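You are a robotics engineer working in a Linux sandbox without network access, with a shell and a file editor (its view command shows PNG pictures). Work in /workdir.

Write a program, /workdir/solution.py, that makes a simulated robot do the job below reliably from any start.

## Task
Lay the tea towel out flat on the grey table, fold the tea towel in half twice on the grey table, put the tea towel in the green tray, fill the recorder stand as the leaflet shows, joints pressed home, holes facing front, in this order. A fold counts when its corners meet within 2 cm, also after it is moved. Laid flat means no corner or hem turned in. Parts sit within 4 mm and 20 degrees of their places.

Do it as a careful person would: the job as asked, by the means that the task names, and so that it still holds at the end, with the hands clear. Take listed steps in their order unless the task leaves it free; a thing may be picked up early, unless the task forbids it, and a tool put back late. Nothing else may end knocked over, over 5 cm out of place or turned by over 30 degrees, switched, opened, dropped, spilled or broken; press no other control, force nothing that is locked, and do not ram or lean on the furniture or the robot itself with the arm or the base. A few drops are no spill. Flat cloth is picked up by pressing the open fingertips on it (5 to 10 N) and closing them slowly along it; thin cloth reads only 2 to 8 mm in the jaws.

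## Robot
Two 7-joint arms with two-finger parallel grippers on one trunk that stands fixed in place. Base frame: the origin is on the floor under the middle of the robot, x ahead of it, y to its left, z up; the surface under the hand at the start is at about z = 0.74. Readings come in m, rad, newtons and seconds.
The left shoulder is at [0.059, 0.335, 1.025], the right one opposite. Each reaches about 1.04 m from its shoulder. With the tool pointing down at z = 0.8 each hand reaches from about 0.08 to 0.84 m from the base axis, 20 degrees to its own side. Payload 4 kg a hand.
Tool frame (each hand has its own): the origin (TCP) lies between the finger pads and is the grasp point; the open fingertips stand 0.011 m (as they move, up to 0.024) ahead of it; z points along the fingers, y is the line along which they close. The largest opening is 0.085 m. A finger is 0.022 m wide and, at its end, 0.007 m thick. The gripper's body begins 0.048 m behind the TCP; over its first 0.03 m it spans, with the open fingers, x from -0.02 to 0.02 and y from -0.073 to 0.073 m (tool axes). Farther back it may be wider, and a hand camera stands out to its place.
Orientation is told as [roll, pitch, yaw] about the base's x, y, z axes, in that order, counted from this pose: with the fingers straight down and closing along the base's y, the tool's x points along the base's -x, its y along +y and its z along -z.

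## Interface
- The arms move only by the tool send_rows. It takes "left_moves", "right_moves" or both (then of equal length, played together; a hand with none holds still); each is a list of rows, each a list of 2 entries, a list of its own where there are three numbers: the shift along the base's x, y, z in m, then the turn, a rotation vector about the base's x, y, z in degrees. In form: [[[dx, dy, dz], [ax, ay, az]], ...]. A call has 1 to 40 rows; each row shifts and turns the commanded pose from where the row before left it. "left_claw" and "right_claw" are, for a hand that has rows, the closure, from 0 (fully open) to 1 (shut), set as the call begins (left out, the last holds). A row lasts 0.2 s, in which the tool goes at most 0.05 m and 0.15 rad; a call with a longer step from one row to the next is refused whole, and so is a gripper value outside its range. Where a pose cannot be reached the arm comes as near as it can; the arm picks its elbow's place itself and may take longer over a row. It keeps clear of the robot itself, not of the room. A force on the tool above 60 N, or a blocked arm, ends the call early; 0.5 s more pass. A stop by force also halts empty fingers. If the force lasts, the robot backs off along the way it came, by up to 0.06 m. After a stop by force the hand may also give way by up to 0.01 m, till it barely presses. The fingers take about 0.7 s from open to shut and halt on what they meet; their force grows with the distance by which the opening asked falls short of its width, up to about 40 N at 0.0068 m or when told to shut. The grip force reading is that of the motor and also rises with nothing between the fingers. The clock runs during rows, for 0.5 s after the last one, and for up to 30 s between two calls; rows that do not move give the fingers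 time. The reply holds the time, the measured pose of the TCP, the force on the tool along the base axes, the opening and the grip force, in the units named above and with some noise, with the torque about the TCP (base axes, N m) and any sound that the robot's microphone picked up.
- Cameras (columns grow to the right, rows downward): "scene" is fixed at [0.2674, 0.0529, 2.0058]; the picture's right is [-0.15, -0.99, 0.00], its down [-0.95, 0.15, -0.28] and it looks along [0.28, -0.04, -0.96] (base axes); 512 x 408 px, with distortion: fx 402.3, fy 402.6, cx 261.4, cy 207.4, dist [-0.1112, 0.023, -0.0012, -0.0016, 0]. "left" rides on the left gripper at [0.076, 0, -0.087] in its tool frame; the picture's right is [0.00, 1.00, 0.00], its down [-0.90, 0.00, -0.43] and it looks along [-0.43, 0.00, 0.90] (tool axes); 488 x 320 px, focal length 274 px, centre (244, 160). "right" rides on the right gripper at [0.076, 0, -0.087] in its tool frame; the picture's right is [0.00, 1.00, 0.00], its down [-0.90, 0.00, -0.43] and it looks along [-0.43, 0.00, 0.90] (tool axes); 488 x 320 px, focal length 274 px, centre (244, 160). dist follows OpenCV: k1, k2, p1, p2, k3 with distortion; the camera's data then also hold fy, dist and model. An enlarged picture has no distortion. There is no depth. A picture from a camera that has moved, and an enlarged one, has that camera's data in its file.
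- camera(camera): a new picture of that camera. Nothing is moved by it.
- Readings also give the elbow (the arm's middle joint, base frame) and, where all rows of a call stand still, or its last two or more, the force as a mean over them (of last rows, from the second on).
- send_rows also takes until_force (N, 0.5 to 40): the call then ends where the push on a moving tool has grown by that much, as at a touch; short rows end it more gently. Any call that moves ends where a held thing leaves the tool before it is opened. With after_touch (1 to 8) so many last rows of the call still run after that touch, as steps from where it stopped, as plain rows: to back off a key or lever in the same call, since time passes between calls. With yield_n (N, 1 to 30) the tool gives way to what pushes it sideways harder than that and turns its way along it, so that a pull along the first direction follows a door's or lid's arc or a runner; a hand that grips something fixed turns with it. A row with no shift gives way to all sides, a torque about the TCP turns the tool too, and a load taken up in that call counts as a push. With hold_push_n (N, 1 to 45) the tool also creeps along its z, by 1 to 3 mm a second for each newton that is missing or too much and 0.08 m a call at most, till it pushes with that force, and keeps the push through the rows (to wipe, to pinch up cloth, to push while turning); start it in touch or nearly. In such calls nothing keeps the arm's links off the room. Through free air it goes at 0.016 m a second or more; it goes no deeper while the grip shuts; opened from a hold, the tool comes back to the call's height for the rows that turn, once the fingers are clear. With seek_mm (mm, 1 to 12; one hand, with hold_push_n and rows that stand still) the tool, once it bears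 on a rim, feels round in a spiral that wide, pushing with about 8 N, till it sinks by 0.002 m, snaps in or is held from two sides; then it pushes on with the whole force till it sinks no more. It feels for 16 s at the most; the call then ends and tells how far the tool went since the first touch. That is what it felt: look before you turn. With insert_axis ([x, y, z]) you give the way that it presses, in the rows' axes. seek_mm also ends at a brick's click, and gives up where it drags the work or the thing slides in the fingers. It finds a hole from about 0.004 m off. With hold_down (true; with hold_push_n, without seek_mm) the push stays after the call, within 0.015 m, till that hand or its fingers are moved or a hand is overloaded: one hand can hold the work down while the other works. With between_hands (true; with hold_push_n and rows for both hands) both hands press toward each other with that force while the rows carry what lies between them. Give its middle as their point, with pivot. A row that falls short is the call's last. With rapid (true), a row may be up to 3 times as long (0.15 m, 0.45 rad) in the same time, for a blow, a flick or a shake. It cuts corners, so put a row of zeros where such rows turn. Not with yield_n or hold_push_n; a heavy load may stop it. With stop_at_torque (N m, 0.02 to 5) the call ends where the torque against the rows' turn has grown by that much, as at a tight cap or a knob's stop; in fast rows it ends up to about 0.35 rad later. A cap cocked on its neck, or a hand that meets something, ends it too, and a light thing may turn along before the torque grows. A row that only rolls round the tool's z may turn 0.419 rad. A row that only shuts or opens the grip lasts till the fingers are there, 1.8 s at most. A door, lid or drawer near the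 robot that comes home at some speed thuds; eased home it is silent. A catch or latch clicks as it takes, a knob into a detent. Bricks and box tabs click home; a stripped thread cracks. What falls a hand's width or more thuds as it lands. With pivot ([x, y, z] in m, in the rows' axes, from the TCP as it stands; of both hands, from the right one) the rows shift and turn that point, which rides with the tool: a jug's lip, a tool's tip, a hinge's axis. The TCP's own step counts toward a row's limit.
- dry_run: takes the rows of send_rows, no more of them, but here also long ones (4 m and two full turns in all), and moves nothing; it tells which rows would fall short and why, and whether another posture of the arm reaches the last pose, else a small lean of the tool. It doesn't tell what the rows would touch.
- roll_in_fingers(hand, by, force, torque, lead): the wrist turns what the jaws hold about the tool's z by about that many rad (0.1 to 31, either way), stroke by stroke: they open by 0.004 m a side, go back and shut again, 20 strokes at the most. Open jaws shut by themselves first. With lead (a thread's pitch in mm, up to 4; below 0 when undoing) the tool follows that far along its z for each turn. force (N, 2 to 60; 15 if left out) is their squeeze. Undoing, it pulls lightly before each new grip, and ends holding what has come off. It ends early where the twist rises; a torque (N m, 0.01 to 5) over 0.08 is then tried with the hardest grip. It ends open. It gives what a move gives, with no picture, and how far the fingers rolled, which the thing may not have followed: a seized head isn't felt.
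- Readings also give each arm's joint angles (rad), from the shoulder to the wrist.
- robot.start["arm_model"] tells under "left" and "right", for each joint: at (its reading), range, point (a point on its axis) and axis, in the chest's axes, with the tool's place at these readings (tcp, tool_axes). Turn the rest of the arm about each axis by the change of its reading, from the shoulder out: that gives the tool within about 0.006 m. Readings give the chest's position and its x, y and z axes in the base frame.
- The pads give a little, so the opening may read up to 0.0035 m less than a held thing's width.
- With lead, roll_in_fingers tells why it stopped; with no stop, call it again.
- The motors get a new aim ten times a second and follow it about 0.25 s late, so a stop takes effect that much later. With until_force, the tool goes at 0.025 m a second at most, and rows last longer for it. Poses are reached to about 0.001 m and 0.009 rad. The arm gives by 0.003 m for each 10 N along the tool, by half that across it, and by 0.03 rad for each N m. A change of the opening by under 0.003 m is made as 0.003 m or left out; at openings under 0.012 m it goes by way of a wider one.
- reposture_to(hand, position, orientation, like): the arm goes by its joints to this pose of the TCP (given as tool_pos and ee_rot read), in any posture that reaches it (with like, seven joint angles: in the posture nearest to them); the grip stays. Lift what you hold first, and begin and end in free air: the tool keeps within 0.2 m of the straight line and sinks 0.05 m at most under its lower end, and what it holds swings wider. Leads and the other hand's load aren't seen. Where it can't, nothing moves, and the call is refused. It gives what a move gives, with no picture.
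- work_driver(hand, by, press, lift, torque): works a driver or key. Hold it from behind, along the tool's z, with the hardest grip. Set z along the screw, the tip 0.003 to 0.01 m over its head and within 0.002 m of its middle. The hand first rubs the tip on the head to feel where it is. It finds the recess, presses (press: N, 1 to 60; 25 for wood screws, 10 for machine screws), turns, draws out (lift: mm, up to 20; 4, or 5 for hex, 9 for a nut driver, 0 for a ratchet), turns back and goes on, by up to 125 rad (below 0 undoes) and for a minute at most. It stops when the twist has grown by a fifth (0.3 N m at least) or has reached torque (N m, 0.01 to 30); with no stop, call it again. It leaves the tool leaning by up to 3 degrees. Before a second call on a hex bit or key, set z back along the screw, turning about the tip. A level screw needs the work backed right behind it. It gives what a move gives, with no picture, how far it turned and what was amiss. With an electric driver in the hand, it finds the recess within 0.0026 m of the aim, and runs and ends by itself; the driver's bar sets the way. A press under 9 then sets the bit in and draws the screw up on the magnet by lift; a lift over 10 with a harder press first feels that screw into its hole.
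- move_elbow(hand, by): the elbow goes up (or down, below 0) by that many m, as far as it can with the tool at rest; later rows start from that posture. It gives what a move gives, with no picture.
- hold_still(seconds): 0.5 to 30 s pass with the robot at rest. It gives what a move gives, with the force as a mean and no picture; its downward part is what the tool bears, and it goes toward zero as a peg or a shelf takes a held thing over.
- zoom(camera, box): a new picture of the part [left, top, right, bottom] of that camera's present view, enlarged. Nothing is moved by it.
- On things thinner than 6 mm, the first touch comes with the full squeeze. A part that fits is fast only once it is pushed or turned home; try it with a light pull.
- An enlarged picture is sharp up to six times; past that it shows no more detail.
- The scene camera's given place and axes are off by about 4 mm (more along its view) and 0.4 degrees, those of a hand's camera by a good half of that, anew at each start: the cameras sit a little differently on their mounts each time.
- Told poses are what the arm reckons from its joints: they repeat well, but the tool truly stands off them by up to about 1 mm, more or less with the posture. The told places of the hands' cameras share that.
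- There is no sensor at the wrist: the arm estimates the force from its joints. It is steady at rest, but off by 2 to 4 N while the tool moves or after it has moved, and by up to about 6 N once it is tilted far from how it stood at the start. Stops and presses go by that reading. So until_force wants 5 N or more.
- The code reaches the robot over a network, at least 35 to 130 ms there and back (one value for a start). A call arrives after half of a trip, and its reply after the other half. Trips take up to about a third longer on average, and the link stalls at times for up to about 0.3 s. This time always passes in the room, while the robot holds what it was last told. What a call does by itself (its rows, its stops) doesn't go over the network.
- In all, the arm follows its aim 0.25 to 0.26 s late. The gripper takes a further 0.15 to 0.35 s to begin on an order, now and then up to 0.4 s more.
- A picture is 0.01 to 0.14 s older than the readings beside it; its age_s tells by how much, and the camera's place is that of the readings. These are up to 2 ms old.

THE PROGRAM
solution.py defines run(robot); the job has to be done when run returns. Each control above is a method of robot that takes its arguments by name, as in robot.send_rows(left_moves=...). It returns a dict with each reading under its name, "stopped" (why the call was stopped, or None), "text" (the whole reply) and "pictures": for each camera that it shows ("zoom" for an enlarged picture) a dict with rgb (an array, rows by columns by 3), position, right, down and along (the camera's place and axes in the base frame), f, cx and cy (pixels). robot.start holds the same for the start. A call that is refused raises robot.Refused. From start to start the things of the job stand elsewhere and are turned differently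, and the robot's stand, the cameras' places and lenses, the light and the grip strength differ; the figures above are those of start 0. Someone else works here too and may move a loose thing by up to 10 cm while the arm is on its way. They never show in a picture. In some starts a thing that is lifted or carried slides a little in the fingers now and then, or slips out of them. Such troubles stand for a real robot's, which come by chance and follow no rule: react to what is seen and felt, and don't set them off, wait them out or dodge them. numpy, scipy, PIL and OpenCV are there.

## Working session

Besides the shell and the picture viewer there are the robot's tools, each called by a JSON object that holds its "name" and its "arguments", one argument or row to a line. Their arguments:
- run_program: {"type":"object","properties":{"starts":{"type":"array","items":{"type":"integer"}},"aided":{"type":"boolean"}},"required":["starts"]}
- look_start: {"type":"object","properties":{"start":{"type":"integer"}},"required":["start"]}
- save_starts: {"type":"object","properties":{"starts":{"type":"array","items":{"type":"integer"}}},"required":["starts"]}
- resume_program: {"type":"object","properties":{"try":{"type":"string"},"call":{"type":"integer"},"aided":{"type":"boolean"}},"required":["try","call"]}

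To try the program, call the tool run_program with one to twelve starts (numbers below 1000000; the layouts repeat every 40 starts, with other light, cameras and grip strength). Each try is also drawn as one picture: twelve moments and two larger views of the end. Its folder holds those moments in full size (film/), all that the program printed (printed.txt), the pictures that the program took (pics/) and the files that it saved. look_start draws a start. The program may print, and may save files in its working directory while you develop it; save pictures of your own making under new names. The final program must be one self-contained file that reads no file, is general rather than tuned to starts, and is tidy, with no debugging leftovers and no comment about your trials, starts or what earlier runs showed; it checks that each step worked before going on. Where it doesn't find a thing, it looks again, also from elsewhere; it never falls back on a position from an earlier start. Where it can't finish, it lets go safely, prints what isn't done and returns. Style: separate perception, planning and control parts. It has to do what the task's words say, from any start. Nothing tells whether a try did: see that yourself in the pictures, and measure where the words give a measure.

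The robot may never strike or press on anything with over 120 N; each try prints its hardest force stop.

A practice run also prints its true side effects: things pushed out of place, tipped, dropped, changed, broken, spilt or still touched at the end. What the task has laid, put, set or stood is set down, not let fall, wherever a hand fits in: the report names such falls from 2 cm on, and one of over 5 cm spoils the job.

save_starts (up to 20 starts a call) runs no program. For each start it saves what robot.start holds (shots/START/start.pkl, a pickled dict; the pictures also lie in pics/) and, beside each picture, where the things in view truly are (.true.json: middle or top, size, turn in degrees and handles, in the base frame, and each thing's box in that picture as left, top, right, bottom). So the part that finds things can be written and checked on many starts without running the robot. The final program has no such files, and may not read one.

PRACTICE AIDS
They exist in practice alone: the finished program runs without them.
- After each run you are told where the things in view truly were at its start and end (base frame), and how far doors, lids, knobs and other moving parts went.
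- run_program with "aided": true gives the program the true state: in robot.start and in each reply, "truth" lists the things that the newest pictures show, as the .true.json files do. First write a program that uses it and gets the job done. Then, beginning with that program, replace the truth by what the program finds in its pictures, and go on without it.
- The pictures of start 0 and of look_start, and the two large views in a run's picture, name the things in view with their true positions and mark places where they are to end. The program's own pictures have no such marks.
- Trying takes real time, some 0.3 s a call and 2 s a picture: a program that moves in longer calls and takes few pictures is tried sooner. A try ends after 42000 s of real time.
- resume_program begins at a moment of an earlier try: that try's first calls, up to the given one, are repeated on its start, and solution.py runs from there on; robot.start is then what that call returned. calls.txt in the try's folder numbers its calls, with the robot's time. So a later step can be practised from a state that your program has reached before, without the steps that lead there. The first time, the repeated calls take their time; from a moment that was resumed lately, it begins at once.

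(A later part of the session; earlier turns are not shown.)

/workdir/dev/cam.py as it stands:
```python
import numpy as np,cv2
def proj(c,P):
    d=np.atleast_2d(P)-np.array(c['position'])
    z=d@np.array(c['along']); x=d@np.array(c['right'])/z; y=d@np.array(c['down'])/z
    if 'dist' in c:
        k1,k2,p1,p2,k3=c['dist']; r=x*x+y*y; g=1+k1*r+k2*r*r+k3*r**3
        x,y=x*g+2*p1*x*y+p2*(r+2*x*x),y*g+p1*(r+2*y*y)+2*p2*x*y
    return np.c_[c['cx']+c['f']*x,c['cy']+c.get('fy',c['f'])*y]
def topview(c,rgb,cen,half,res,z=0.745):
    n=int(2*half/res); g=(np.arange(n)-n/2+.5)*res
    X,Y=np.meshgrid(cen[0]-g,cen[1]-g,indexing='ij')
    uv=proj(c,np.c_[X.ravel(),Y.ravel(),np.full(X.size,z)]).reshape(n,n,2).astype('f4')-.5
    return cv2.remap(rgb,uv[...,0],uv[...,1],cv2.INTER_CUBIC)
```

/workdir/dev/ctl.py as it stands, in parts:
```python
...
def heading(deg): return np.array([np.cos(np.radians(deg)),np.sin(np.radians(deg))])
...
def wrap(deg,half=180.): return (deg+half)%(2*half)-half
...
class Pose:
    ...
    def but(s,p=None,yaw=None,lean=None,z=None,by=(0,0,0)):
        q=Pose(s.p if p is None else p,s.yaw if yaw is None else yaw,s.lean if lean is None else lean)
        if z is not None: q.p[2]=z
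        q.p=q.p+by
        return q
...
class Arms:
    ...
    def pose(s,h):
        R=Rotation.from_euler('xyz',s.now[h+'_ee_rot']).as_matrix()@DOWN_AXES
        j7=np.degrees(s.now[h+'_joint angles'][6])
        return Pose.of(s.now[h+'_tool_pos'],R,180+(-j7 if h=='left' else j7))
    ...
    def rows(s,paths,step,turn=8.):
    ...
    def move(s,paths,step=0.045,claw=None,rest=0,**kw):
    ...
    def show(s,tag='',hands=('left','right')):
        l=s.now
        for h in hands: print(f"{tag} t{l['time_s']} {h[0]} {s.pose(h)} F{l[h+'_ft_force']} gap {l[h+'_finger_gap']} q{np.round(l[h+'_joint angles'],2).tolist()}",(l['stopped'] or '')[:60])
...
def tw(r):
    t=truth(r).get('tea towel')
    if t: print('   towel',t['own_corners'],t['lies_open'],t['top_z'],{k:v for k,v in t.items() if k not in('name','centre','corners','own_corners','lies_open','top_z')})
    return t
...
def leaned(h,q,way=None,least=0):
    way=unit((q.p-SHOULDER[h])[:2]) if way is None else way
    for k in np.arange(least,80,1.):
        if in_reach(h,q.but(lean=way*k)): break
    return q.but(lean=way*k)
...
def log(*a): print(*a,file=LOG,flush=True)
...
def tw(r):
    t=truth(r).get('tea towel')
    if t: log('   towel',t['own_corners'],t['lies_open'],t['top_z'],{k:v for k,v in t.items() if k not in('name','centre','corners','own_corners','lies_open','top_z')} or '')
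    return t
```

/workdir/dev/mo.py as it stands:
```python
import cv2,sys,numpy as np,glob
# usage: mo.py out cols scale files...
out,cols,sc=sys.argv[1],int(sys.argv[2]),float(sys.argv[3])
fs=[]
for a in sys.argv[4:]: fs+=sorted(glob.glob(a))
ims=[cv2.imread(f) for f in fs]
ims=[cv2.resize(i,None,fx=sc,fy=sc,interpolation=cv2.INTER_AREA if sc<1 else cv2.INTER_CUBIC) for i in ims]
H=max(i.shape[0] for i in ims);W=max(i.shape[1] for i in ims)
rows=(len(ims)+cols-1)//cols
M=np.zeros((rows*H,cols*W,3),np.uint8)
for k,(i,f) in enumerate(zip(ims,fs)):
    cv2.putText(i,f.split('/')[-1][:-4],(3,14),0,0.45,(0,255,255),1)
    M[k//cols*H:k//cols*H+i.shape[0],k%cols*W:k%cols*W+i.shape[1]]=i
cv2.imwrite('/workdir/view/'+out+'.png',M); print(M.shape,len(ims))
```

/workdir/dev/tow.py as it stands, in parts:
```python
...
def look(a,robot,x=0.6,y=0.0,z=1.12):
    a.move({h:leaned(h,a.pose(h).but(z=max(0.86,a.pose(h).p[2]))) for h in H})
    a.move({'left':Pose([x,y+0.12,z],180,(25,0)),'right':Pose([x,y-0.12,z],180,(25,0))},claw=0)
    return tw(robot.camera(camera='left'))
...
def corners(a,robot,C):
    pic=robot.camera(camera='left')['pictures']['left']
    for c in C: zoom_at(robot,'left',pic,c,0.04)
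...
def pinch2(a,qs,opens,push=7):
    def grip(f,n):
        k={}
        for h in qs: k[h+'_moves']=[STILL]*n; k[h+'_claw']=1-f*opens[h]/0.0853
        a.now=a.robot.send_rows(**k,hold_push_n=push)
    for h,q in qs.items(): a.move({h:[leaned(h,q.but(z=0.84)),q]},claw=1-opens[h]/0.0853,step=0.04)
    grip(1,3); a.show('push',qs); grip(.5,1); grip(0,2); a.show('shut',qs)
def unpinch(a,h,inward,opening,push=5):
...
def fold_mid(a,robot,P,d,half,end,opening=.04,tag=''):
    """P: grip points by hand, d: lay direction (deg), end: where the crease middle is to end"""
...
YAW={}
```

{"name": "resume_program", "arguments": {
  "try": "runs/013_start1",
  "call": 85,
  "aided": true
}}

```text
start 1: the program ran to its end; ended at 179 s after 22 calls; force stops 0; side effects: none; picture: runs/014_start1/film.png
truly, at the start (base frame, m): tea towel middle [0.645, -0.029, 0.756], its own corners [[0.527, -0.063, 0.772], [0.603, -0.026, 0.741], [0.762, -0.101, 0.758], [0.63, 0.097, 0.741]], 29% lying open; grey table top [0.724, -0.016, 0.74], turned -88.0 degrees; towel tray top [0.657, 0.32, 0.744], turned -91.0 degrees; recorder stand middle [0.624, -0.255, 0.765], turned -87.0 degrees; cleaning rod middle [0.773, -0.402, 0.855], turned -81.0 degrees; cream foot joint middle [0.571, -0.372, 0.781], turned -81.0 degrees; red foot joint middle [0.518, -0.449, 0.781], turned -81.0 degrees; blue foot joint middle [0.508, -0.382, 0.781], turned -81.0 degrees; cream middle joint middle [0.645, -0.429, 0.835], turned -81.0 degrees; cream head joint middle [0.697, -0.352, 0.811], turned -81.0 degrees; red middle joint middle [0.708, -0.419, 0.835], turned -81.0 degrees; red head joint middle [0.634, -0.362, 0.811], turned -81.0 degrees; blue middle joint middle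 [0.761, -0.342, 0.835], turned -81.0 degrees; blue head joint middle [0.582, -0.439, 0.811], turned -81.0 degrees; drying board middle [0.64, -0.395, 0.759], turned -81.0 degrees; green tray middle [0.657, 0.32, 0.755], turned -91.0 degrees
truly, at the end (base frame, m): tea towel middle [0.659, 0.112, 0.76], its own corners [[0.669, 0.14, 0.741], [0.61, 0.044, 0.741], [0.6, 0.058, 0.741], [0.679, 0.158, 0.741]], 14% lying open; grey table top [0.724, -0.016, 0.74], turned -88.0 degrees; towel tray top [0.658, 0.44, 0.744], turned -90.0 degrees; recorder stand middle [0.624, -0.255, 0.765], turned -87.0 degrees; cleaning rod middle [0.773, -0.402, 0.855], turned -81.0 degrees; cream foot joint middle [0.571, -0.372, 0.781], turned -81.0 degrees; red foot joint middle [0.518, -0.449, 0.781], turned -81.0 degrees; blue foot joint middle [0.508, -0.382, 0.781], turned -81.0 degrees; cream middle joint middle [0.645, -0.429, 0.835], turned -81.0 degrees; cream head joint middle [0.697, -0.352, 0.811], turned -81.0 degrees; red middle joint middle [0.708, -0.419, 0.835], turned -81.0 degrees; red head joint middle [0.634, -0.362, 0.811], turned -81.0 degrees; blue middle joint middle [0.761, -0.342, 0.835], turned -81.0 degrees; blue head joint middle [0.582, -0.439, 0.811], turned -81.0 degrees; leaflet middle [0.936, -0.244, 0.873], turned -93.0 degrees
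```

```bash
cd /workdir && cat runs/014_start1/log.txt | cut -c1-260; ls runs/014_start1/pics; python dev/mo.py a 3 1 'runs/014_start1/pics/*.png'
```

```text
pre t150.1 l [0.7   0.201 0.899] y180 l[15.  0.] F[0.0, 0.9, 1.3] g0.0853 | r [ 0.45  -0.051  0.9  ] y360 l[0. 0.] F[0.0, -1.1, -0.5] g0.0853 
push t157.3 l [0.686 0.113 0.764] y180 l[0. 0.] F[-1.2, 0.4, 5.1] g0.0405 | r [0.502 0.056 0.853] y360 l[ 0. -0.] F[0.8, -0.8, -0.6] g0.04 
shut t161.2 l [0.688 0.113 0.767] y180 l[0. 0.] F[0.6, 2.2, 7.4] g0.0032 | r [0.502 0.056 0.828] y360 l[ 0. -0.] F[1.1, -0.3, 0.4] g0.0 
up t164.4 l [0.691 0.013 0.923] y180 l[ 5. -3.] F[1.2, 0.2, -0.7] g0.0032 | r [ 0.507 -0.044  0.929] y360 l[-0.  0.] F[0.1, -0.9, -0.6] g0.0 
   towel [[0.671, 0.11, 0.741], [0.587, 0.03, 0.741], [0.59, 0.045, 0.741], [0.685, 0.117, 0.748]] 0.14 0.91 
laid t168.2 l [0.693 0.189 0.772] y180 l[-0. -0.] F[0.2, 0.2, 1.5] g0.0036 | r [0.507 0.131 0.772] y360 l[0. 0.] F[0.7, -1.4, -0.8] g0.0 
   towel [[0.669, 0.14, 0.741], [0.611, 0.043, 0.741], [0.601, 0.058, 0.741], [0.679, 0.158, 0.741]] 0.14 0.795 
pre t174.0 l [0.7  0.25 0.9 ] y180 l[15.  0.] F[0.2, 0.0, 0.7] g0.0344 | r [ 0.451 -0.051  0.899] y270 l[ 0. -0.] F[-0.4, 1.7, -0.4] g0.034 
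   towel [[0.669, 0.14, 0.741], [0.61, 0.044, 0.741], [0.6, 0.058, 0.741], [0.679, 0.158, 0.741]] 0.14 0.792 
110_zoom.json
110_zoom.png
120_left.json
120_left.png
121_right.json
121_right.png
123_scene.json
123_scene.png
125_scene.json
125_scene.png
132_left.json
132_left.png
133_left.json
133_left.png
134_zoom.json
134_zoom.png
135_zoom.json
135_zoom.png
(1224, 1536, 3) 9
```

View /workdir/view/a.png

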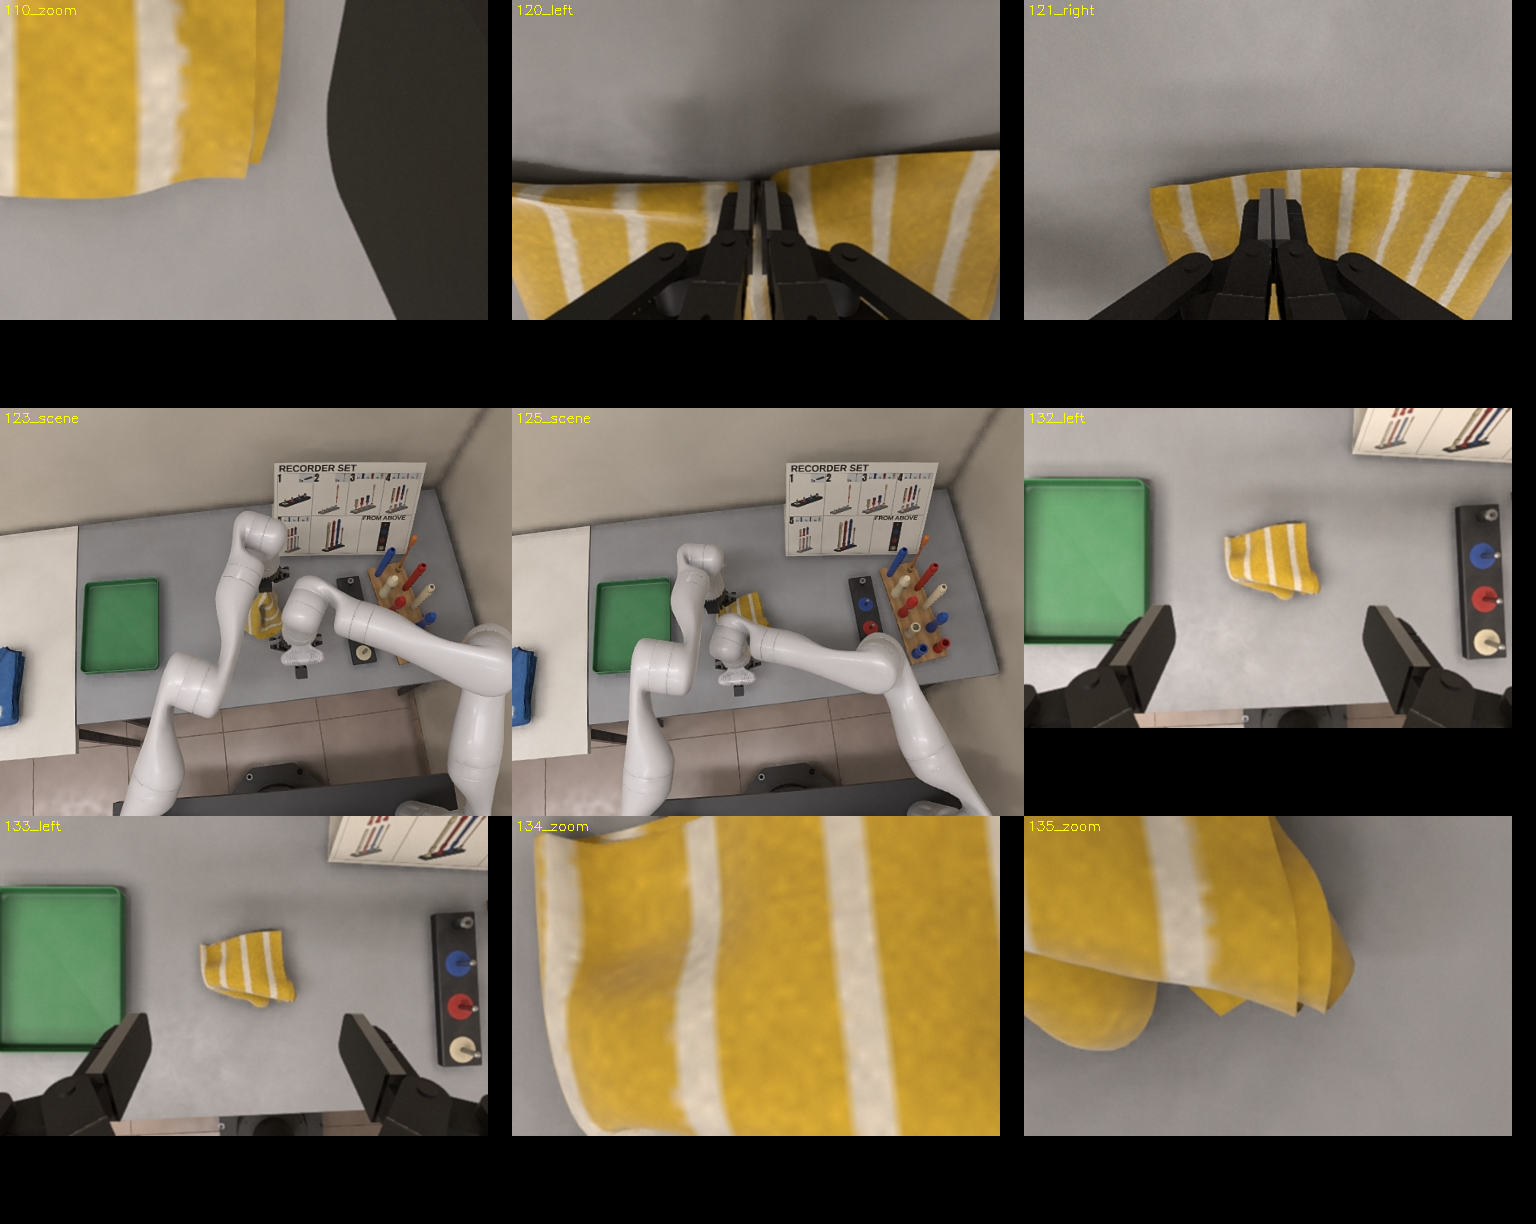

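```bash
cd /workdir && cat > solution.py <<'E'
import sys,os
sys.path.insert(0,'/workdir/dev')
from tow import *
def dry(a,paths):
    r=a.rows({h:[q] for h,q in paths.items()},0.06,12)
    r=a.robot.dry_run(**{h+'_moves':v for h,v in r.items()})
    return r
def run(robot):
    a=Arms(robot); a.grip(H,0.55)
    mid=np.array([0.6,0.11])
    for phi in (0,30,45,60,90,135,180):
      v=heading(phi)
      for cam in (1,-1):
        yaw={'left':phi+180 if cam>0 else phi,'right':phi+360 if cam>0 else phi+180}
        yaw={'left':160+wrap(yaw['left']-160),'right':215+wrap(yaw['right']-215)}
        if cam<0 and phi not in(0,90): continue
        a.move({'left':Pose([0.55,0.33,0.9],yaw['left']),'right':Pose([0.5,-0.1,0.95],yaw['right'])})
        for lean in (0,10,20):
            out=[]
            for w in (0.11,0.09,0.08,0.07,0.06):
                r=dry(a,{h:Pose([*(mid+s*w*v),0.77],yaw[h],-s*v*lean) for h,s in (('left',1),('right',-1))})
                bad=[k for k in r if 'short' in k and r[k]]
                out.append('X' if bad else 'ok')
                if bad: last=r['text']
            log(phi,cam,yaw,lean,out,last[:330].replace('\n',' ') if 'X' in out else '')
E
```

```text
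(no output)
```

{"name": "resume_program", "arguments": {
  "try": "runs/013_start1",
  "call": 85
}}

```text
start 1: the program ran to its end; ended at 205 s after 146 calls; force stops 0; side effects: none; picture: runs/015_start1/film.png
truly, at the start (base frame, m): tea towel middle [0.645, -0.029, 0.756], its own corners [[0.527, -0.063, 0.772], [0.603, -0.026, 0.741], [0.762, -0.101, 0.758], [0.63, 0.097, 0.741]], 29% lying open; grey table top [0.724, -0.016, 0.74], turned -88.0 degrees; towel tray top [0.657, 0.32, 0.744], turned -91.0 degrees; recorder stand middle [0.624, -0.255, 0.765], turned -87.0 degrees; cleaning rod middle [0.773, -0.402, 0.855], turned -81.0 degrees; cream foot joint middle [0.571, -0.372, 0.781], turned -81.0 degrees; red foot joint middle [0.518, -0.449, 0.781], turned -81.0 degrees; blue foot joint middle [0.508, -0.382, 0.781], turned -81.0 degrees; cream middle joint middle [0.645, -0.429, 0.835], turned -81.0 degrees; cream head joint middle [0.697, -0.352, 0.811], turned -81.0 degrees; red middle joint middle [0.708, -0.419, 0.835], turned -81.0 degrees; red head joint middle [0.634, -0.362, 0.811], turned -81.0 degrees; blue middle joint middle [0.761, -0.342, 0.835], turned -81.0 degrees; blue head joint middle [0.582, -0.439, 0.811], turned -81.0 degrees; drying board middle [0.64, -0.395, 0.759], turned -81.0 degrees; green tray middle [0.657, 0.32, 0.755], turned -91.0 degrees
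truly, at the end (base frame, m): tea towel middle [0.597, 0.115, 0.743], its own corners [[0.513, 0.252, 0.741], [0.514, -0.032, 0.741], [0.512, -0.027, 0.746], [0.514, 0.263, 0.755]], 49% lying open; grey table top [0.724, -0.016, 0.74], turned -88.0 degrees; towel tray top [0.658, 0.44, 0.744], turned -90.0 degrees; recorder stand middle [0.624, -0.255, 0.765], turned -87.0 degrees; cleaning rod middle [0.773, -0.402, 0.855], turned -81.0 degrees; cream foot joint middle [0.571, -0.372, 0.781], turned -81.0 degrees; red foot joint middle [0.518, -0.449, 0.781], turned -81.0 degrees; blue foot joint middle [0.508, -0.382, 0.781], turned -81.0 degrees; cream middle joint middle [0.645, -0.429, 0.835], turned -81.0 degrees; cream head joint middle [0.697, -0.352, 0.811], turned -81.0 degrees; red middle joint middle [0.708, -0.419, 0.835], turned -81.0 degrees; red head joint middle [0.634, -0.362, 0.811], turned -81.0 degrees; blue middle joint middle [0.761, -0.342, 0.835], turned -81.0 degrees; blue head joint middle [0.582, -0.439, 0.811], turned -81.0 degrees; green tray middle [0.658, 0.44, 0.755], turned -90.0 degrees; drying board middle [0.64, -0.395, 0.759], turned -81.0 degrees
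```

```bash
cd /workdir && cat runs/015_start1/log.txt | cut -c1-400
```

```text
0 1 {'left': 180.0, 'right': 360.0} 0 ['ok', 'ok', 'ok', 'ok', 'ok'] 
0 1 {'left': 180.0, 'right': 360.0} 10 ['ok', 'ok', 'ok', 'ok', 'ok'] 
0 1 {'left': 180.0, 'right': 360.0} 20 ['X', 'X', 'X', 'X', 'ok'] left hand would fall short: row 5 (row 5: joint 4 at its end (1 is at the shoulder); short by 0.014 m and 0.017 rad; no clear posture reaches the last pose from here; it does with the tool turned by [0.0, -0.262, 0.0] rad about the base axes)
0 -1 {'left': 0.0, 'right': 180.0} 0 ['ok', 'ok', 'ok', 'ok', 'ok'] 
0 -1 {'left': 0.0, 'right': 180.0} 10 ['X', 'ok', 'ok', 'ok', 'ok'] left hand would fall short: row 6 (row 6: joint 4 at its end (1 is at the shoulder); short by 0.004 m and 0.0 rad; no clear posture reaches the last pose from here; it does with the tool turned by [0.0, -0.262, 0.0] rad about the base axes)
0 -1 {'left': 0.0, 'right': 180.0} 20 ['X', 'X', 'X', 'X', 'X'] left hand would fall short: row 5 (row 5: the arm is stretched; short by 0.009 m and 0.017 rad; no clear posture reaches the last pose from here; it does with the tool turned by [0.0, -0.262, 0.0] rad about the base axes)
30 1 {'left': 210.0, 'right': 390.0} 0 ['ok', 'ok', 'ok', 'ok', 'ok'] 
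30 1 {'left': 210.0, 'right': 390.0} 10 ['ok', 'ok', 'ok', 'ok', 'ok'] 
30 1 {'left': 210.0, 'right': 390.0} 20 ['ok', 'ok', 'ok', 'ok', 'ok'] 
45 1 {'left': 225.0, 'right': 45.0} 0 ['ok', 'ok', 'ok', 'ok', 'ok'] 
45 1 {'left': 225.0, 'right': 45.0} 10 ['ok', 'ok', 'ok', 'ok', 'ok'] 
45 1 {'left': 225.0, 'right': 45.0} 20 ['ok', 'ok', 'ok', 'ok', 'ok'] 
60 1 {'left': 240.0, 'right': 60.0} 0 ['ok', 'ok', 'ok', 'ok', 'ok'] 
60 1 {'left': 240.0, 'right': 60.0} 10 ['ok', 'ok', 'ok', 'ok', 'ok'] 
60 1 {'left': 240.0, 'right': 60.0} 20 ['ok', 'ok', 'ok', 'ok', 'ok'] 
90 1 {'left': 270.0, 'right': 90.0} 0 ['ok', 'ok', 'ok', 'ok', 'ok'] 
90 1 {'left': 270.0, 'right': 90.0} 10 ['ok', 'ok', 'ok', 'ok', 'ok'] 
90 1 {'left': 270.0, 'right': 90.0} 20 ['ok', 'ok', 'ok', 'ok', 'ok'] 
90 -1 {'left': 90.0, 'right': 270.0} 0 ['ok', 'ok', 'ok', 'ok', 'ok'] 
90 -1 {'left': 90.0, 'right': 270.0} 10 ['ok', 'ok', 'ok', 'ok', 'ok'] 
90 -1 {'left': 90.0, 'right': 270.0} 20 ['ok', 'ok', 'ok', 'ok', 'ok'] 
135 1 {'left': 315.0, 'right': 135.0} 0 ['ok', 'ok', 'ok', 'ok', 'ok'] 
135 1 {'left': 315.0, 'right': 135.0} 10 ['ok', 'ok', 'ok', 'ok', 'ok'] 
135 1 {'left': 315.0, 'right': 135.0} 20 ['X', 'X', 'ok', 'ok', 'ok'] right hand would fall short: row 5 (row 5: joint 4 at its end (1 is at the shoulder); short by 0.007 m and 0.017 rad; no clear posture reaches the last pose from here; it does with the tool turned by [0.175, -0.175, -0.087] rad about the base axes)
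180 1 {'left': 0.0, 'right': 180.0} 0 ['X', 'X', 'X', 'X', 'X'] left hand would fall short: row 6 (row 6: the arm would meet the other arm; short by 0.015 m and 0.0 rad; another posture of the arm reaches the last pose) right hand would fall short: row 6 (row 6: joint 4 at its end (1 is at the shoulder); short by 0.01 m and 0.0 rad; no clear posture reaches the last pose from here; it does w
180 1 {'left': 0.0, 'right': 180.0} 10 ['X', 'X', 'X', 'X', 'X'] right hand would fall short: row 5, 6 (row 5: joint 4 at its end (1 is at the shoulder); short by 0.008 m and 0.0 rad; no clear posture reaches the last pose from here; it does with the tool turned by [0.367, -0.367, -0.07] rad about the base axes)
180 1 {'left': 0.0, 'right': 180.0} 20 ['X', 'X', 'X', 'X', 'X'] right hand would fall short: row 5, 6 (row 5: joint 4 at its end (1 is at the shoulder); short by 0.044 m and 0.052 rad; no clear posture reaches the last pose from here; it does with the tool turned by [0.349, -0.367, -0.122] rad about the base axes)
```

```bash
cd /workdir && cat > solution.py <<'E'
import sys,os
sys.path.insert(0,'/workdir/dev')
from tow import *
def run(robot):
    a=Arms(robot); a.grip(H,0.55)
    mid=np.array([0.58,0.08])
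    for phi,cam in ((90,-1),(90,1),(60,1),(60,-1),(45,1),(45,-1),(30,1),(0,1),(0,-1)):
        v=heading(phi)
        yaw={'left':phi+180 if cam>0 else phi,'right':phi+360 if cam>0 else phi+180}
        yaw={'left':160+wrap(yaw['left']-160),'right':225+wrap(yaw['right']-225)}
        for lean in (0,12):
            a.move({h:a.pose(h).but(by=[0,s*0.08,0]) for h,s in (('left',1),('right',-1))})
            P=lambda w,dy=0:{h:Pose([*(mid+s*w*v+[0,s*dy]),0.83],yaw[h],-s*v*lean) for h,s in (('left',1),('right',-1))}
            a.move(P(0.11,0.06)); a.move(P(0.11)); a.move(P(0.05),step=0.01)
            d=a.pose('left').p-a.pose('right').p
            t=a.now['text']; i=t.find('short')
            log(phi,cam,yaw,lean,np.round(d,3),round(np.linalg.norm(d),3),t[max(0,i-100):i+140].replace('\n',' ') if i>=0 else '')
E
```

```text
(no output)
```

{"name": "resume_program", "arguments": {
  "try": "runs/013_start1",
  "call": 85
}}

```text
start 1: the program ran to its end; ended at 282 s after 73 calls; force stops 0; side effects: none; picture: runs/016_start1/film.png
truly, at the start (base frame, m): tea towel middle [0.645, -0.029, 0.756], its own corners [[0.527, -0.063, 0.772], [0.603, -0.026, 0.741], [0.762, -0.101, 0.758], [0.63, 0.097, 0.741]], 29% lying open; grey table top [0.724, -0.016, 0.74], turned -88.0 degrees; towel tray top [0.657, 0.32, 0.744], turned -91.0 degrees; recorder stand middle [0.624, -0.255, 0.765], turned -87.0 degrees; cleaning rod middle [0.773, -0.402, 0.855], turned -81.0 degrees; cream foot joint middle [0.571, -0.372, 0.781], turned -81.0 degrees; red foot joint middle [0.518, -0.449, 0.781], turned -81.0 degrees; blue foot joint middle [0.508, -0.382, 0.781], turned -81.0 degrees; cream middle joint middle [0.645, -0.429, 0.835],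 turned -81.0 degrees; cream head joint middle [0.697, -0.352, 0.811], turned -81.0 degrees; red middle joint middle [0.708, -0.419, 0.835], turned -81.0 degrees; red head joint middle [0.634, -0.362, 0.811], turned -81.0 degrees; blue middle joint middle [0.761, -0.342, 0.835], turned -81.0 degrees; blue head joint middle [0.582, -0.439, 0.811], turned -81.0 degrees; drying board middle [0.64, -0.395, 0.759], turned -81.0 degrees; green tray middle [0.657, 0.32, 0.755], turned -91.0 degrees
truly, at the end (base frame, m): tea towel middle [0.597, 0.115, 0.743], its own corners [[0.513, 0.252, 0.741], [0.514, -0.032, 0.741], [0.512, -0.027, 0.746], [0.514, 0.263, 0.755]], 49% lying open; grey table top [0.724, -0.016, 0.74], turned -88.0 degrees; towel tray top [0.658, 0.44, 0.744], turned -90.0 degrees; recorder stand middle [0.624, -0.255, 0.765], turned -87.0 degrees; cleaning rod middle [0.773, -0.402, 0.855], turned -81.0 degrees; cream foot joint middle [0.571, -0.372, 0.781], turned -81.0 degrees; red foot joint middle [0.518, -0.449, 0.781], turned -81.0 degrees; blue foot joint middle [0.508, -0.382, 0.781], turned -81.0 degrees; cream middle joint middle [0.645, -0.429, 0.835], turned -81.0 degrees; cream head joint middle [0.697, -0.352, 0.811], turned -81.0 degrees; red middle joint middle [0.708, -0.419, 0.835], turned -81.0 degrees; red head joint middle [0.634, -0.362, 0.811], turned -81.0 degrees; blue middle joint middle [0.761, -0.342, 0.835], turned -81.0 degrees; blue head joint middle [0.582, -0.439, 0.811], turned -81.0 degrees; green tray middle [0.658, 0.44, 0.755], turned -90.0 degrees
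```

```bash
cd /workdir && cat runs/016_start1/log.txt | cut -c1-400
```

```text
90 -1 {'left': 90.0, 'right': 270.0} 0 [-0.004  0.165 -0.003] 0.165 
90 -1 {'left': 90.0, 'right': 270.0} 12 [-0.002  0.128 -0.001] 0.128 
90 1 {'left': 270.0, 'right': 90.0} 0 [-0.001  0.105 -0.001] 0.105 
90 1 {'left': 270.0, 'right': 90.0} 12 [ 0.   0.1 -0. ] 0.101 
60 1 {'left': 240.0, 'right': 60.0} 0 [ 0.054  0.092 -0.001] 0.107 and out of reach, approached as far as the arm can: row 7 (row 7: the arm would meet the other arm; short by 0.006 m and 0.0 rad) right_tool_pos: [0.5548, 0.037, 0.8304] right_ee_rot: [0.0, 0.002, 1.046] right_ft_force: [-1.9, -1.1, 0.7] ri
60 1 {'left': 240.0, 'right': 60.0} 12 [ 0.05   0.087 -0.   ] 0.1 
60 -1 {'left': 60.0, 'right': 240.0} 0 [ 0.083  0.138 -0.004] 0.161 and out of reach, approached as far as the arm can: row 7 (row 7: the arm would meet the other arm; short by 0.004 m and 0.0 rad) right_tool_pos: [0.5492, 0.0257, 0.8414] right_ee_rot: [-0.024, 0.141, -2.075] right_ft_force: [-0.1, -0.8, 1.
60 -1 {'left': 60.0, 'right': 240.0} 12 [ 0.061  0.111 -0.001] 0.127 
45 1 {'left': 225.0, 'right': 45.0} 0 [0.074 0.075 0.001] 0.106 and out of reach, approached as far as the arm can: row 7 (row 7: the arm would meet the other arm; short by 0.005 m and 0.0 rad) right_tool_pos: [0.5448, 0.0444, 0.8296] right_ee_rot: [0.001, -0.002, 0.787] right_ft_force: [0.3, 0.0, 0.1] 
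45 1 {'left': 225.0, 'right': 45.0} 12 [0.071 0.071 0.   ] 0.1 
45 -1 {'left': 45.0, 'right': 225.0} 0 [0.124 0.121 0.003] 0.173 
45 -1 {'left': 45.0, 'right': 225.0} 12 [ 0.087  0.092 -0.001] 0.127 
30 1 {'left': 210.0, 'right': 390.0} 0 [ 0.09   0.053 -0.001] 0.104 
30 1 {'left': 210.0, 'right': 390.0} 12 [ 0.087  0.051 -0.001] 0.101 
0 1 {'left': 180.0, 'right': 360.0} 0 [ 0.108  0.001 -0.001] 0.108 and out of reach, approached as far as the arm can: row 7 (row 7: the arm would meet the other arm; short by 0.008 m and 0.0 rad) right_tool_pos: [0.53, 0.0796, 0.8314] right_ee_rot: [0.005, 0.002, -0.004] right_ft_force: [-1.2, 0.6, 1.2] r
0 1 {'left': 180.0, 'right': 360.0} 12 [ 0.1  0.  -0. ] 0.1 
0 -1 {'left': 0.0, 'right': 180.0} 0 [ 0.183  0.021 -0.022] 0.185 
0 -1 {'left': 0.0, 'right': 180.0} 12 [ 0.12   0.017 -0.007] 0.121 
```

```bash
cd /workdir
python - <<'E'
s=open('/workdir/dev/tow.py').read()
s=s.replace("""    for h,q in qs.items(): a.move({h:[leaned(h,q.but(z=0.84)),q]},claw=1-opens[h]/0.0853,step=0.04)
""","""    a.move({h:[leaned(h,q.but(z=0.84)),q] for h,q in qs.items()},claw=1-max(opens.values())/0.0853,step=0.04)
""")
open('/workdir/dev/tow.py','w').write(s)
E
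cat > solution.py <<'E'
import sys,os
sys.path.insert(0,'/workdir/dev')
from tow import *
def run(robot):
    a=Arms(robot); a.grip(H,0)
    YAW.update(left=180,right=360)
    a.move({'left':Pose([0.69,0.17,0.86],180),'right':Pose([0.5,0.03,0.86],360)}); a.show('pre')
    fold_mid(a,robot,{'left':np.array([0.680,0.113]),'right':np.array([0.53,0.113])},90,0.145,np.array([0.6,0.16]),opening=0.05)
    a.move({'left':Pose([0.7,0.25,0.9],180,(15,0)),'right':Pose([0.45,-0.05,0.9],270)}); a.show('pre')
    t=look(a,robot,0.62,0.0); C=np.array(t['own_corners']); corners(a,robot,C[:1])
E
```

```text
(no output)
```

{"name": "resume_program", "arguments": {
  "try": "runs/013_start1",
  "call": 85,
  "aided": true
}}

```text
start 1: the program ran to its end; ended at 181 s after 20 calls; force stops 0; side effects: none; picture: runs/017_start1/film.png
truly, at the start (base frame, m): tea towel middle [0.645, -0.029, 0.756], its own corners [[0.527, -0.063, 0.772], [0.603, -0.026, 0.741], [0.762, -0.101, 0.758], [0.63, 0.097, 0.741]], 29% lying open; grey table top [0.724, -0.016, 0.74], turned -88.0 degrees; towel tray top [0.657, 0.32, 0.744], turned -91.0 degrees; recorder stand middle [0.624, -0.255, 0.765], turned -87.0 degrees; cleaning rod middle [0.773, -0.402, 0.855], turned -81.0 degrees; cream foot joint middle [0.571, -0.372, 0.781], turned -81.0 degrees; red foot joint middle [0.518, -0.449, 0.781], turned -81.0 degrees; blue foot joint middle [0.508, -0.382, 0.781], turned -81.0 degrees; cream middle joint middle [0.645, -0.429, 0.835], turned -81.0 degrees; cream head joint middle [0.697, -0.352, 0.811], turned -81.0 degrees; red middle joint middle [0.708, -0.419, 0.835], turned -81.0 degrees; red head joint middle [0.634, -0.362, 0.811], turned -81.0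 degrees; blue middle joint middle [0.761, -0.342, 0.835], turned -81.0 degrees; blue head joint middle [0.582, -0.439, 0.811], turned -81.0 degrees; drying board middle [0.64, -0.395, 0.759], turned -81.0 degrees; green tray middle [0.657, 0.32, 0.755], turned -91.0 degrees
truly, at the end (base frame, m): tea towel middle [0.609, 0.094, 0.752], its own corners [[0.553, 0.086, 0.741], [0.598, -0.016, 0.745], [0.508, 0.052, 0.753], [0.529, 0.107, 0.746]], 28% lying open; grey table top [0.724, -0.016, 0.74], turned -88.0 degrees; towel tray top [0.658, 0.44, 0.744], turned -90.0 degrees; recorder stand middle [0.624, -0.255, 0.765], turned -87.0 degrees; cleaning rod middle [0.773, -0.402, 0.855], turned -81.0 degrees; cream foot joint middle [0.571, -0.372, 0.781], turned -81.0 degrees; red foot joint middle [0.518, -0.449, 0.781], turned -81.0 degrees; blue foot joint middle [0.508, -0.382, 0.781], turned -81.0 degrees; cream middle joint middle [0.645, -0.429, 0.835], turned -81.0 degrees; cream head joint middle [0.697, -0.352, 0.811], turned -81.0 degrees; red middle joint middle [0.708, -0.419, 0.835], turned -81.0 degrees; red head joint middle [0.634, -0.362, 0.811], turned -81.0 degrees; blue middle joint middle [0.761, -0.342, 0.835], turned -81.0 degrees; blue head joint middle [0.582, -0.439, 0.811], turned -81.0 degrees; leaflet middle [0.936, -0.244, 0.873], turned -93.0 degrees
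```

```bash
cd /workdir && cat runs/017_start1/log.txt | cut -c1-260; python dev/mo.py a 3 1 'runs/017_start1/pics/1[2-9]*.png'
```

```text
pre t150.1 l [0.69  0.169 0.861] y180 l[-0.  0.] F[-0.1, 1.3, 2.0] g0.0853 | r [0.499 0.03  0.859] y360 l[0. 0.] F[0.0, -1.7, -0.2] g0.0853 
push t154.4 l [0.68  0.113 0.764] y180 l[ 0. -0.] F[-0.8, -1.1, 1.2] g0.05 | r [0.53  0.113 0.764] y360 l[0. 0.] F[1.5, -1.7, 5.7] g0.0504 
shut t161.9 l [0.681 0.112 0.766] y180 l[ 0. -0.] F[-0.3, 1.1, 7.0] g0.0043 | r [0.531 0.115 0.768] y360 l[0. 0.] F[1.9, -0.5, 7.2] g0.0116 
up t166.2 l [ 0.674 -0.016  0.925] y180 l[ 5. -3.] F[0.4, 0.3, 0.4] g0.0043 | r [ 0.524 -0.016  0.923] y360 l[ 0. -0.] F[1.5, -0.9, -0.3] g0.0099 
   towel [[0.544, 0.037, 0.741], [0.601, -0.029, 0.741], [0.51, -0.038, 0.787], [0.514, 0.024, 0.77]] 0.13 0.918 
laid t170.1 l [0.674 0.158 0.773] y180 l[ 0. -0.] F[0.2, -0.9, 2.5] g0.0036 | r [0.525 0.16  0.773] y360 l[-0.  0.] F[-0.7, -1.3, 0.0] g0.0099 
   towel [[0.553, 0.086, 0.741], [0.598, -0.016, 0.745], [0.509, 0.052, 0.754], [0.529, 0.107, 0.746]] 0.26 0.78 
pre t176.1 l [0.699 0.25  0.901] y180 l[15.  0.] F[-0.4, -0.3, 0.7] g0.0344 | r [ 0.45  -0.05   0.899] y270 l[-0. -0.] F[0.7, -0.9, 0.2] g0.034 
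   towel [[0.553, 0.086, 0.741], [0.598, -0.016, 0.745], [0.508, 0.052, 0.753], [0.529, 0.107, 0.746]] 0.28 0.78 
(1224, 1536, 3) 7
```

View /workdir/view/a.png

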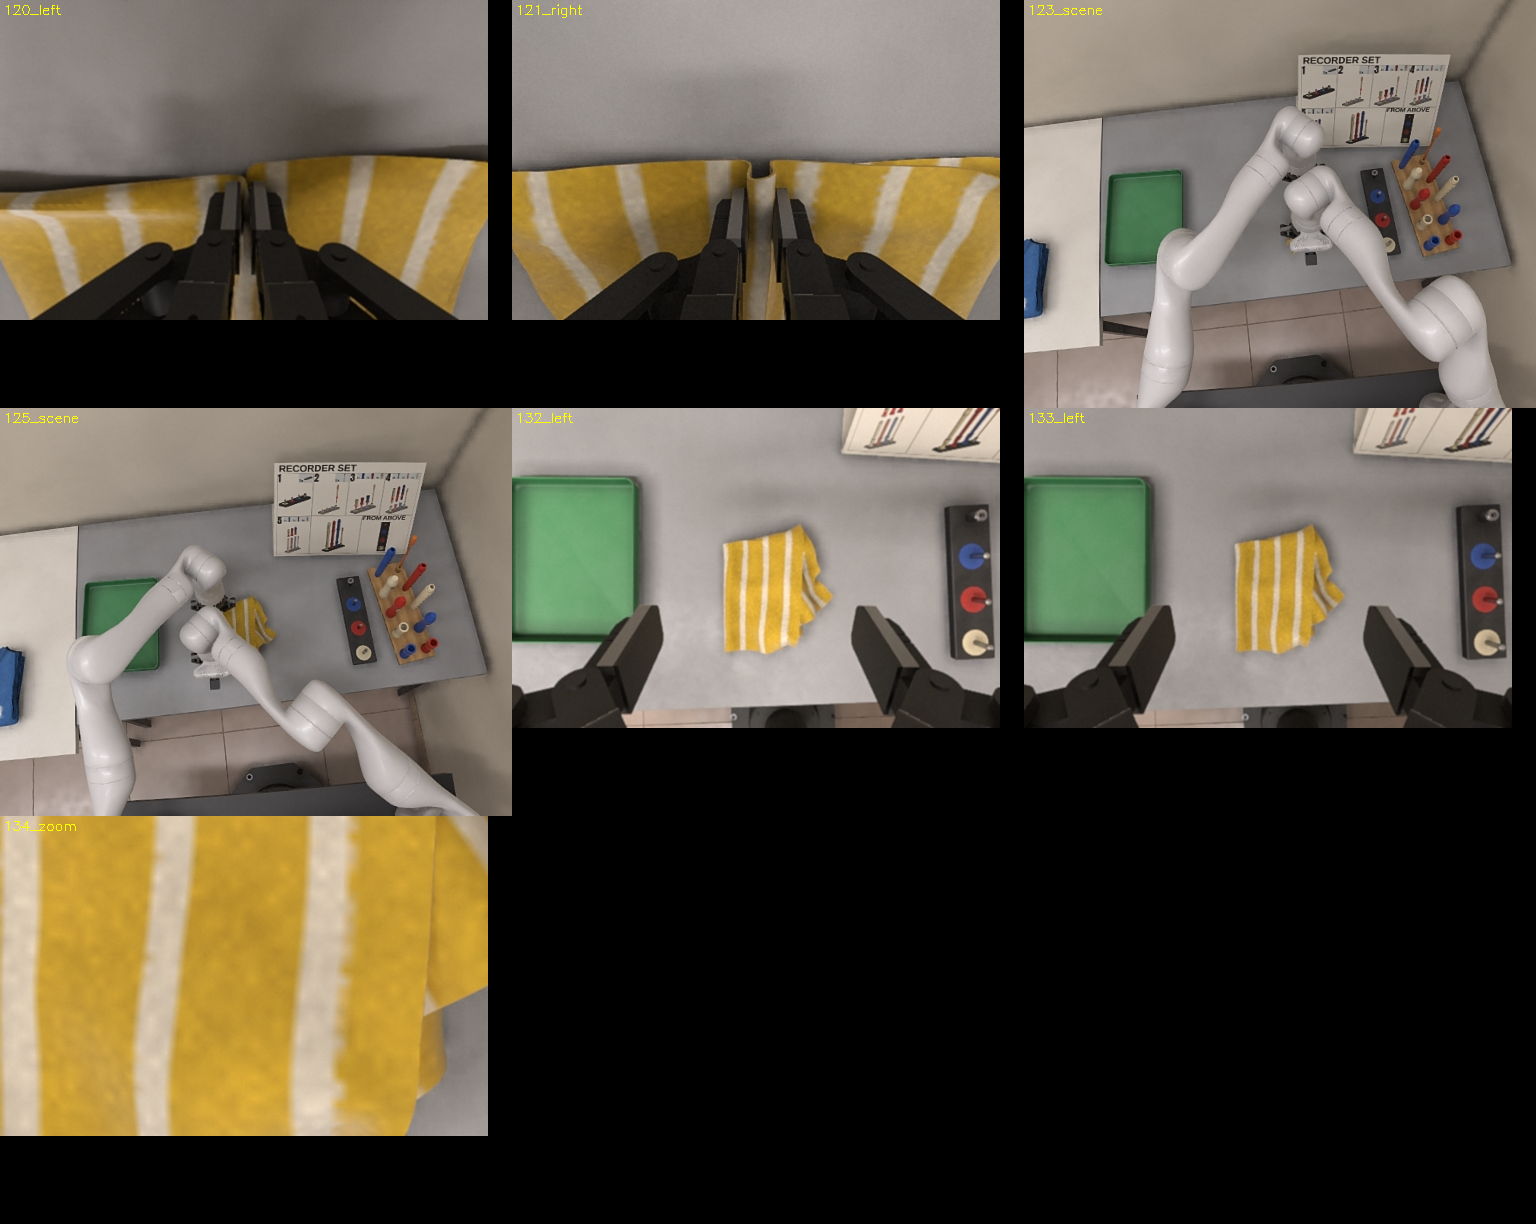

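```bash
cd /workdir && cat > solution.py <<'E'
import sys,os
sys.path.insert(0,'/workdir/dev')
from tow import *
def zp(robot,h='right'): robot.zoom(camera=h,box=[168,130,320,230])
def run(robot):
    a=Arms(robot); a.grip(H,0); h='right'
    a.move({'left':Pose([0.55,0.4,1.0],180),'right':Pose([0.5,0.03,0.86],360)}); a.show('pre')
    for y,o,push in ((0.2,0.04,7),(0.12,0.06,7),(0.04,0.05,10)):
        q=Pose([0.53,y,0.769],360)
        a.move({h:[q.but(z=0.82),q]},claw=1-o/0.0853,step=0.04)
        a.grip([h],1-o/0.0853,3,hold_push_n=push); a.show('push',[h])
        for f in (0.6,0.3):
            a.grip([h],1-f*o/0.0853,1,hold_push_n=push); a.show('c',[h]); zp(robot)
        a.grip([h],1,2,hold_push_n=push); a.show('shut',[h]); zp(robot)
        a.move({h:a.pose(h).but(z=0.81)},step=0.02); a.show('up',[h]); zp(robot); tw(robot.camera(camera='right'))
        a.move({h:a.pose(h).but(z=0.769)},step=0.02)
        a.grip([h],1,3,hold_push_n=5)
        a.grip([h],1-o/0.0853,2,hold_push_n=5); a.move({h:a.pose(h).but(z=0.82)},step=0.02); tw(robot.camera(camera='right'))
E
```

```text
(no output)
```

{"name": "resume_program", "arguments": {
  "try": "runs/013_start1",
  "call": 85,
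  "aided": true
}}

```text
start 1: the program ran to its end; ended at 197 s after 50 calls; force stops 0; side effects: none; picture: runs/018_start1/film.png
truly, at the start (base frame, m): tea towel middle [0.645, -0.029, 0.756], its own corners [[0.527, -0.063, 0.772], [0.603, -0.026, 0.741], [0.762, -0.101, 0.758], [0.63, 0.097, 0.741]], 29% lying open; grey table top [0.724, -0.016, 0.74], turned -88.0 degrees; towel tray top [0.657, 0.32, 0.744], turned -91.0 degrees; recorder stand middle [0.624, -0.255, 0.765], turned -87.0 degrees; cleaning rod middle [0.773, -0.402, 0.855], turned -81.0 degrees; cream foot joint middle [0.571, -0.372, 0.781], turned -81.0 degrees; red foot joint middle [0.518, -0.449, 0.781], turned -81.0 degrees; blue foot joint middle [0.508, -0.382, 0.781], turned -81.0 degrees; cream middle joint middle [0.645, -0.429, 0.835], turned -81.0 degrees; cream head joint middle [0.697, -0.352, 0.811], turned -81.0 degrees; red middle joint middle [0.708, -0.419, 0.835], turned -81.0 degrees; red head joint middle [0.634, -0.362, 0.811], turned -81.0 degrees; blue middle joint middle [0.761, -0.342, 0.835], turned -81.0 degrees; blue head joint middle [0.582, -0.439, 0.811], turned -81.0 degrees; drying board middle [0.64, -0.395, 0.759], turned -81.0 degrees; green tray middle [0.657, 0.32, 0.755], turned -91.0 degrees
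truly, at the end (base frame, m): tea towel middle [0.578, 0.117, 0.744], its own corners [[0.489, 0.244, 0.741], [0.482, -0.002, 0.741], [0.481, -0.002, 0.751], [0.5, 0.255, 0.756]], 47% lying open; grey table top [0.724, -0.016, 0.74], turned -88.0 degrees; towel tray top [0.658, 0.44, 0.744], turned -90.0 degrees; recorder stand middle [0.624, -0.255, 0.765], turned -87.0 degrees; cleaning rod middle [0.773, -0.402, 0.855], turned -81.0 degrees; cream foot joint middle [0.571, -0.372, 0.781], turned -81.0 degrees; red foot joint middle [0.518, -0.449, 0.781], turned -81.0 degrees; blue foot joint middle [0.508, -0.382, 0.781], turned -81.0 degrees; cream middle joint middle [0.645, -0.429, 0.835], turned -81.0 degrees; cream head joint middle [0.697, -0.352, 0.811], turned -81.0 degrees; red middle joint middle [0.708, -0.419, 0.835], turned -81.0 degrees; red head joint middle [0.634, -0.362, 0.811], turned -81.0 degrees; blue middle joint middle [0.761, -0.342, 0.835], turned -81.0 degrees; blue head joint middle [0.582, -0.439, 0.811], turned -81.0 degrees; green tray middle [0.658, 0.44, 0.755], turned -90.0 degrees
```

```bash
cd /workdir && cat runs/018_start1/log.txt | cut -c1-260; python dev/mo.py a 6 0.6 'runs/018_start1/pics/11[1-9]*.png' 'runs/018_start1/pics/1[2-9]*.png'
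```

```text
pre t150.1 l [0.549 0.401 0.999] y180 l[-0.  0.] F[-0.1, 0.9, 1.8] g0.0853 | r [0.5   0.03  0.859] y360 l[0. 0.] F[-0.2, -1.3, -0.1] g0.0853 
push t153.3 r [0.53  0.201 0.766] y360 l[0. 0.] F[-0.4, -0.7, 5.8] g0.04 
c t154.9 r [0.531 0.202 0.768] y360 l[0. 0.] F[1.1, -1.3, 7.3] g0.022 
c t156.6 r [0.531 0.202 0.768] y360 l[0. 1.] F[0.9, -1.3, 7.3] g0.0099 
shut t162.4 r [0.53  0.202 0.768] y360 l[0. 0.] F[0.0, -1.5, 7.0] g0.0041 
up t163.7 r [0.529 0.2   0.804] y360 l[-0. -0.] F[0.3, -2.0, -2.0] g0.0041 
   towel [[0.48, 0.22, 0.763], [0.502, -0.016, 0.741], [0.5, -0.011, 0.748], [0.51, 0.239, 0.755]] 0.45 0.789 
   towel [[0.492, 0.247, 0.742], [0.505, -0.019, 0.741], [0.503, -0.016, 0.747], [0.509, 0.26, 0.756]] 0.48 0.757 
push t171.5 r [0.53  0.12  0.762] y359 l[0. 0.] F[-0.1, -1.2, 4.5] g0.0603 
c t173.3 r [0.532 0.122 0.766] y359 l[0. 0.] F[0.4, -1.4, 8.2] g0.0344 
c t174.8 r [0.532 0.121 0.767] y359 l[0. 0.] F[2.7, 0.2, 7.7] g0.0176 
shut t176.6 r [0.532 0.121 0.767] y359 l[0. 0.] F[1.0, -1.1, 8.2] g0.0104 
up t177.9 r [0.53  0.12  0.805] y359 l[0. 0.] F[0.0, -1.2, -0.7] g0.0088 
   towel [[0.48, 0.214, 0.741], [0.481, 0.012, 0.741], [0.479, 0.02, 0.744], [0.488, 0.226, 0.757]] 0.41 0.799 
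   towel [[0.488, 0.244, 0.742], [0.488, -0.004, 0.741], [0.487, -0.002, 0.75], [0.5, 0.256, 0.756]] 0.46 0.76 
push t185.7 r [0.531 0.041 0.764] y360 l[-0.  0.] F[-0.7, 1.7, 7.8] g0.05 
c t187.3 r [0.532 0.043 0.766] y360 l[0. 0.] F[-0.4, 1.8, 9.5] g0.0284 
c t188.9 r [0.532 0.042 0.767] y360 l[-0.  0.] F[-0.7, 1.1, 9.7] g0.0148 
shut t190.8 r [0.532 0.042 0.767] y360 l[0. 0.] F[-0.3, 1.4, 10.7] g0.008 
up t192.0 r [0.53  0.04  0.804] y360 l[-0. -0.] F[0.1, 0.1, 0.8] g0.0056 
   towel [[0.489, 0.244, 0.741], [0.484, 0.039, 0.758], [0.485, 0.018, 0.775], [0.5, 0.254, 0.756]] 0.42 0.806 
   towel [[0.489, 0.244, 0.741], [0.482, -0.002, 0.741], [0.481, -0.002, 0.751], [0.5, 0.255, 0.756]] 0.47 0.765 
(768, 1758, 3) 19
```

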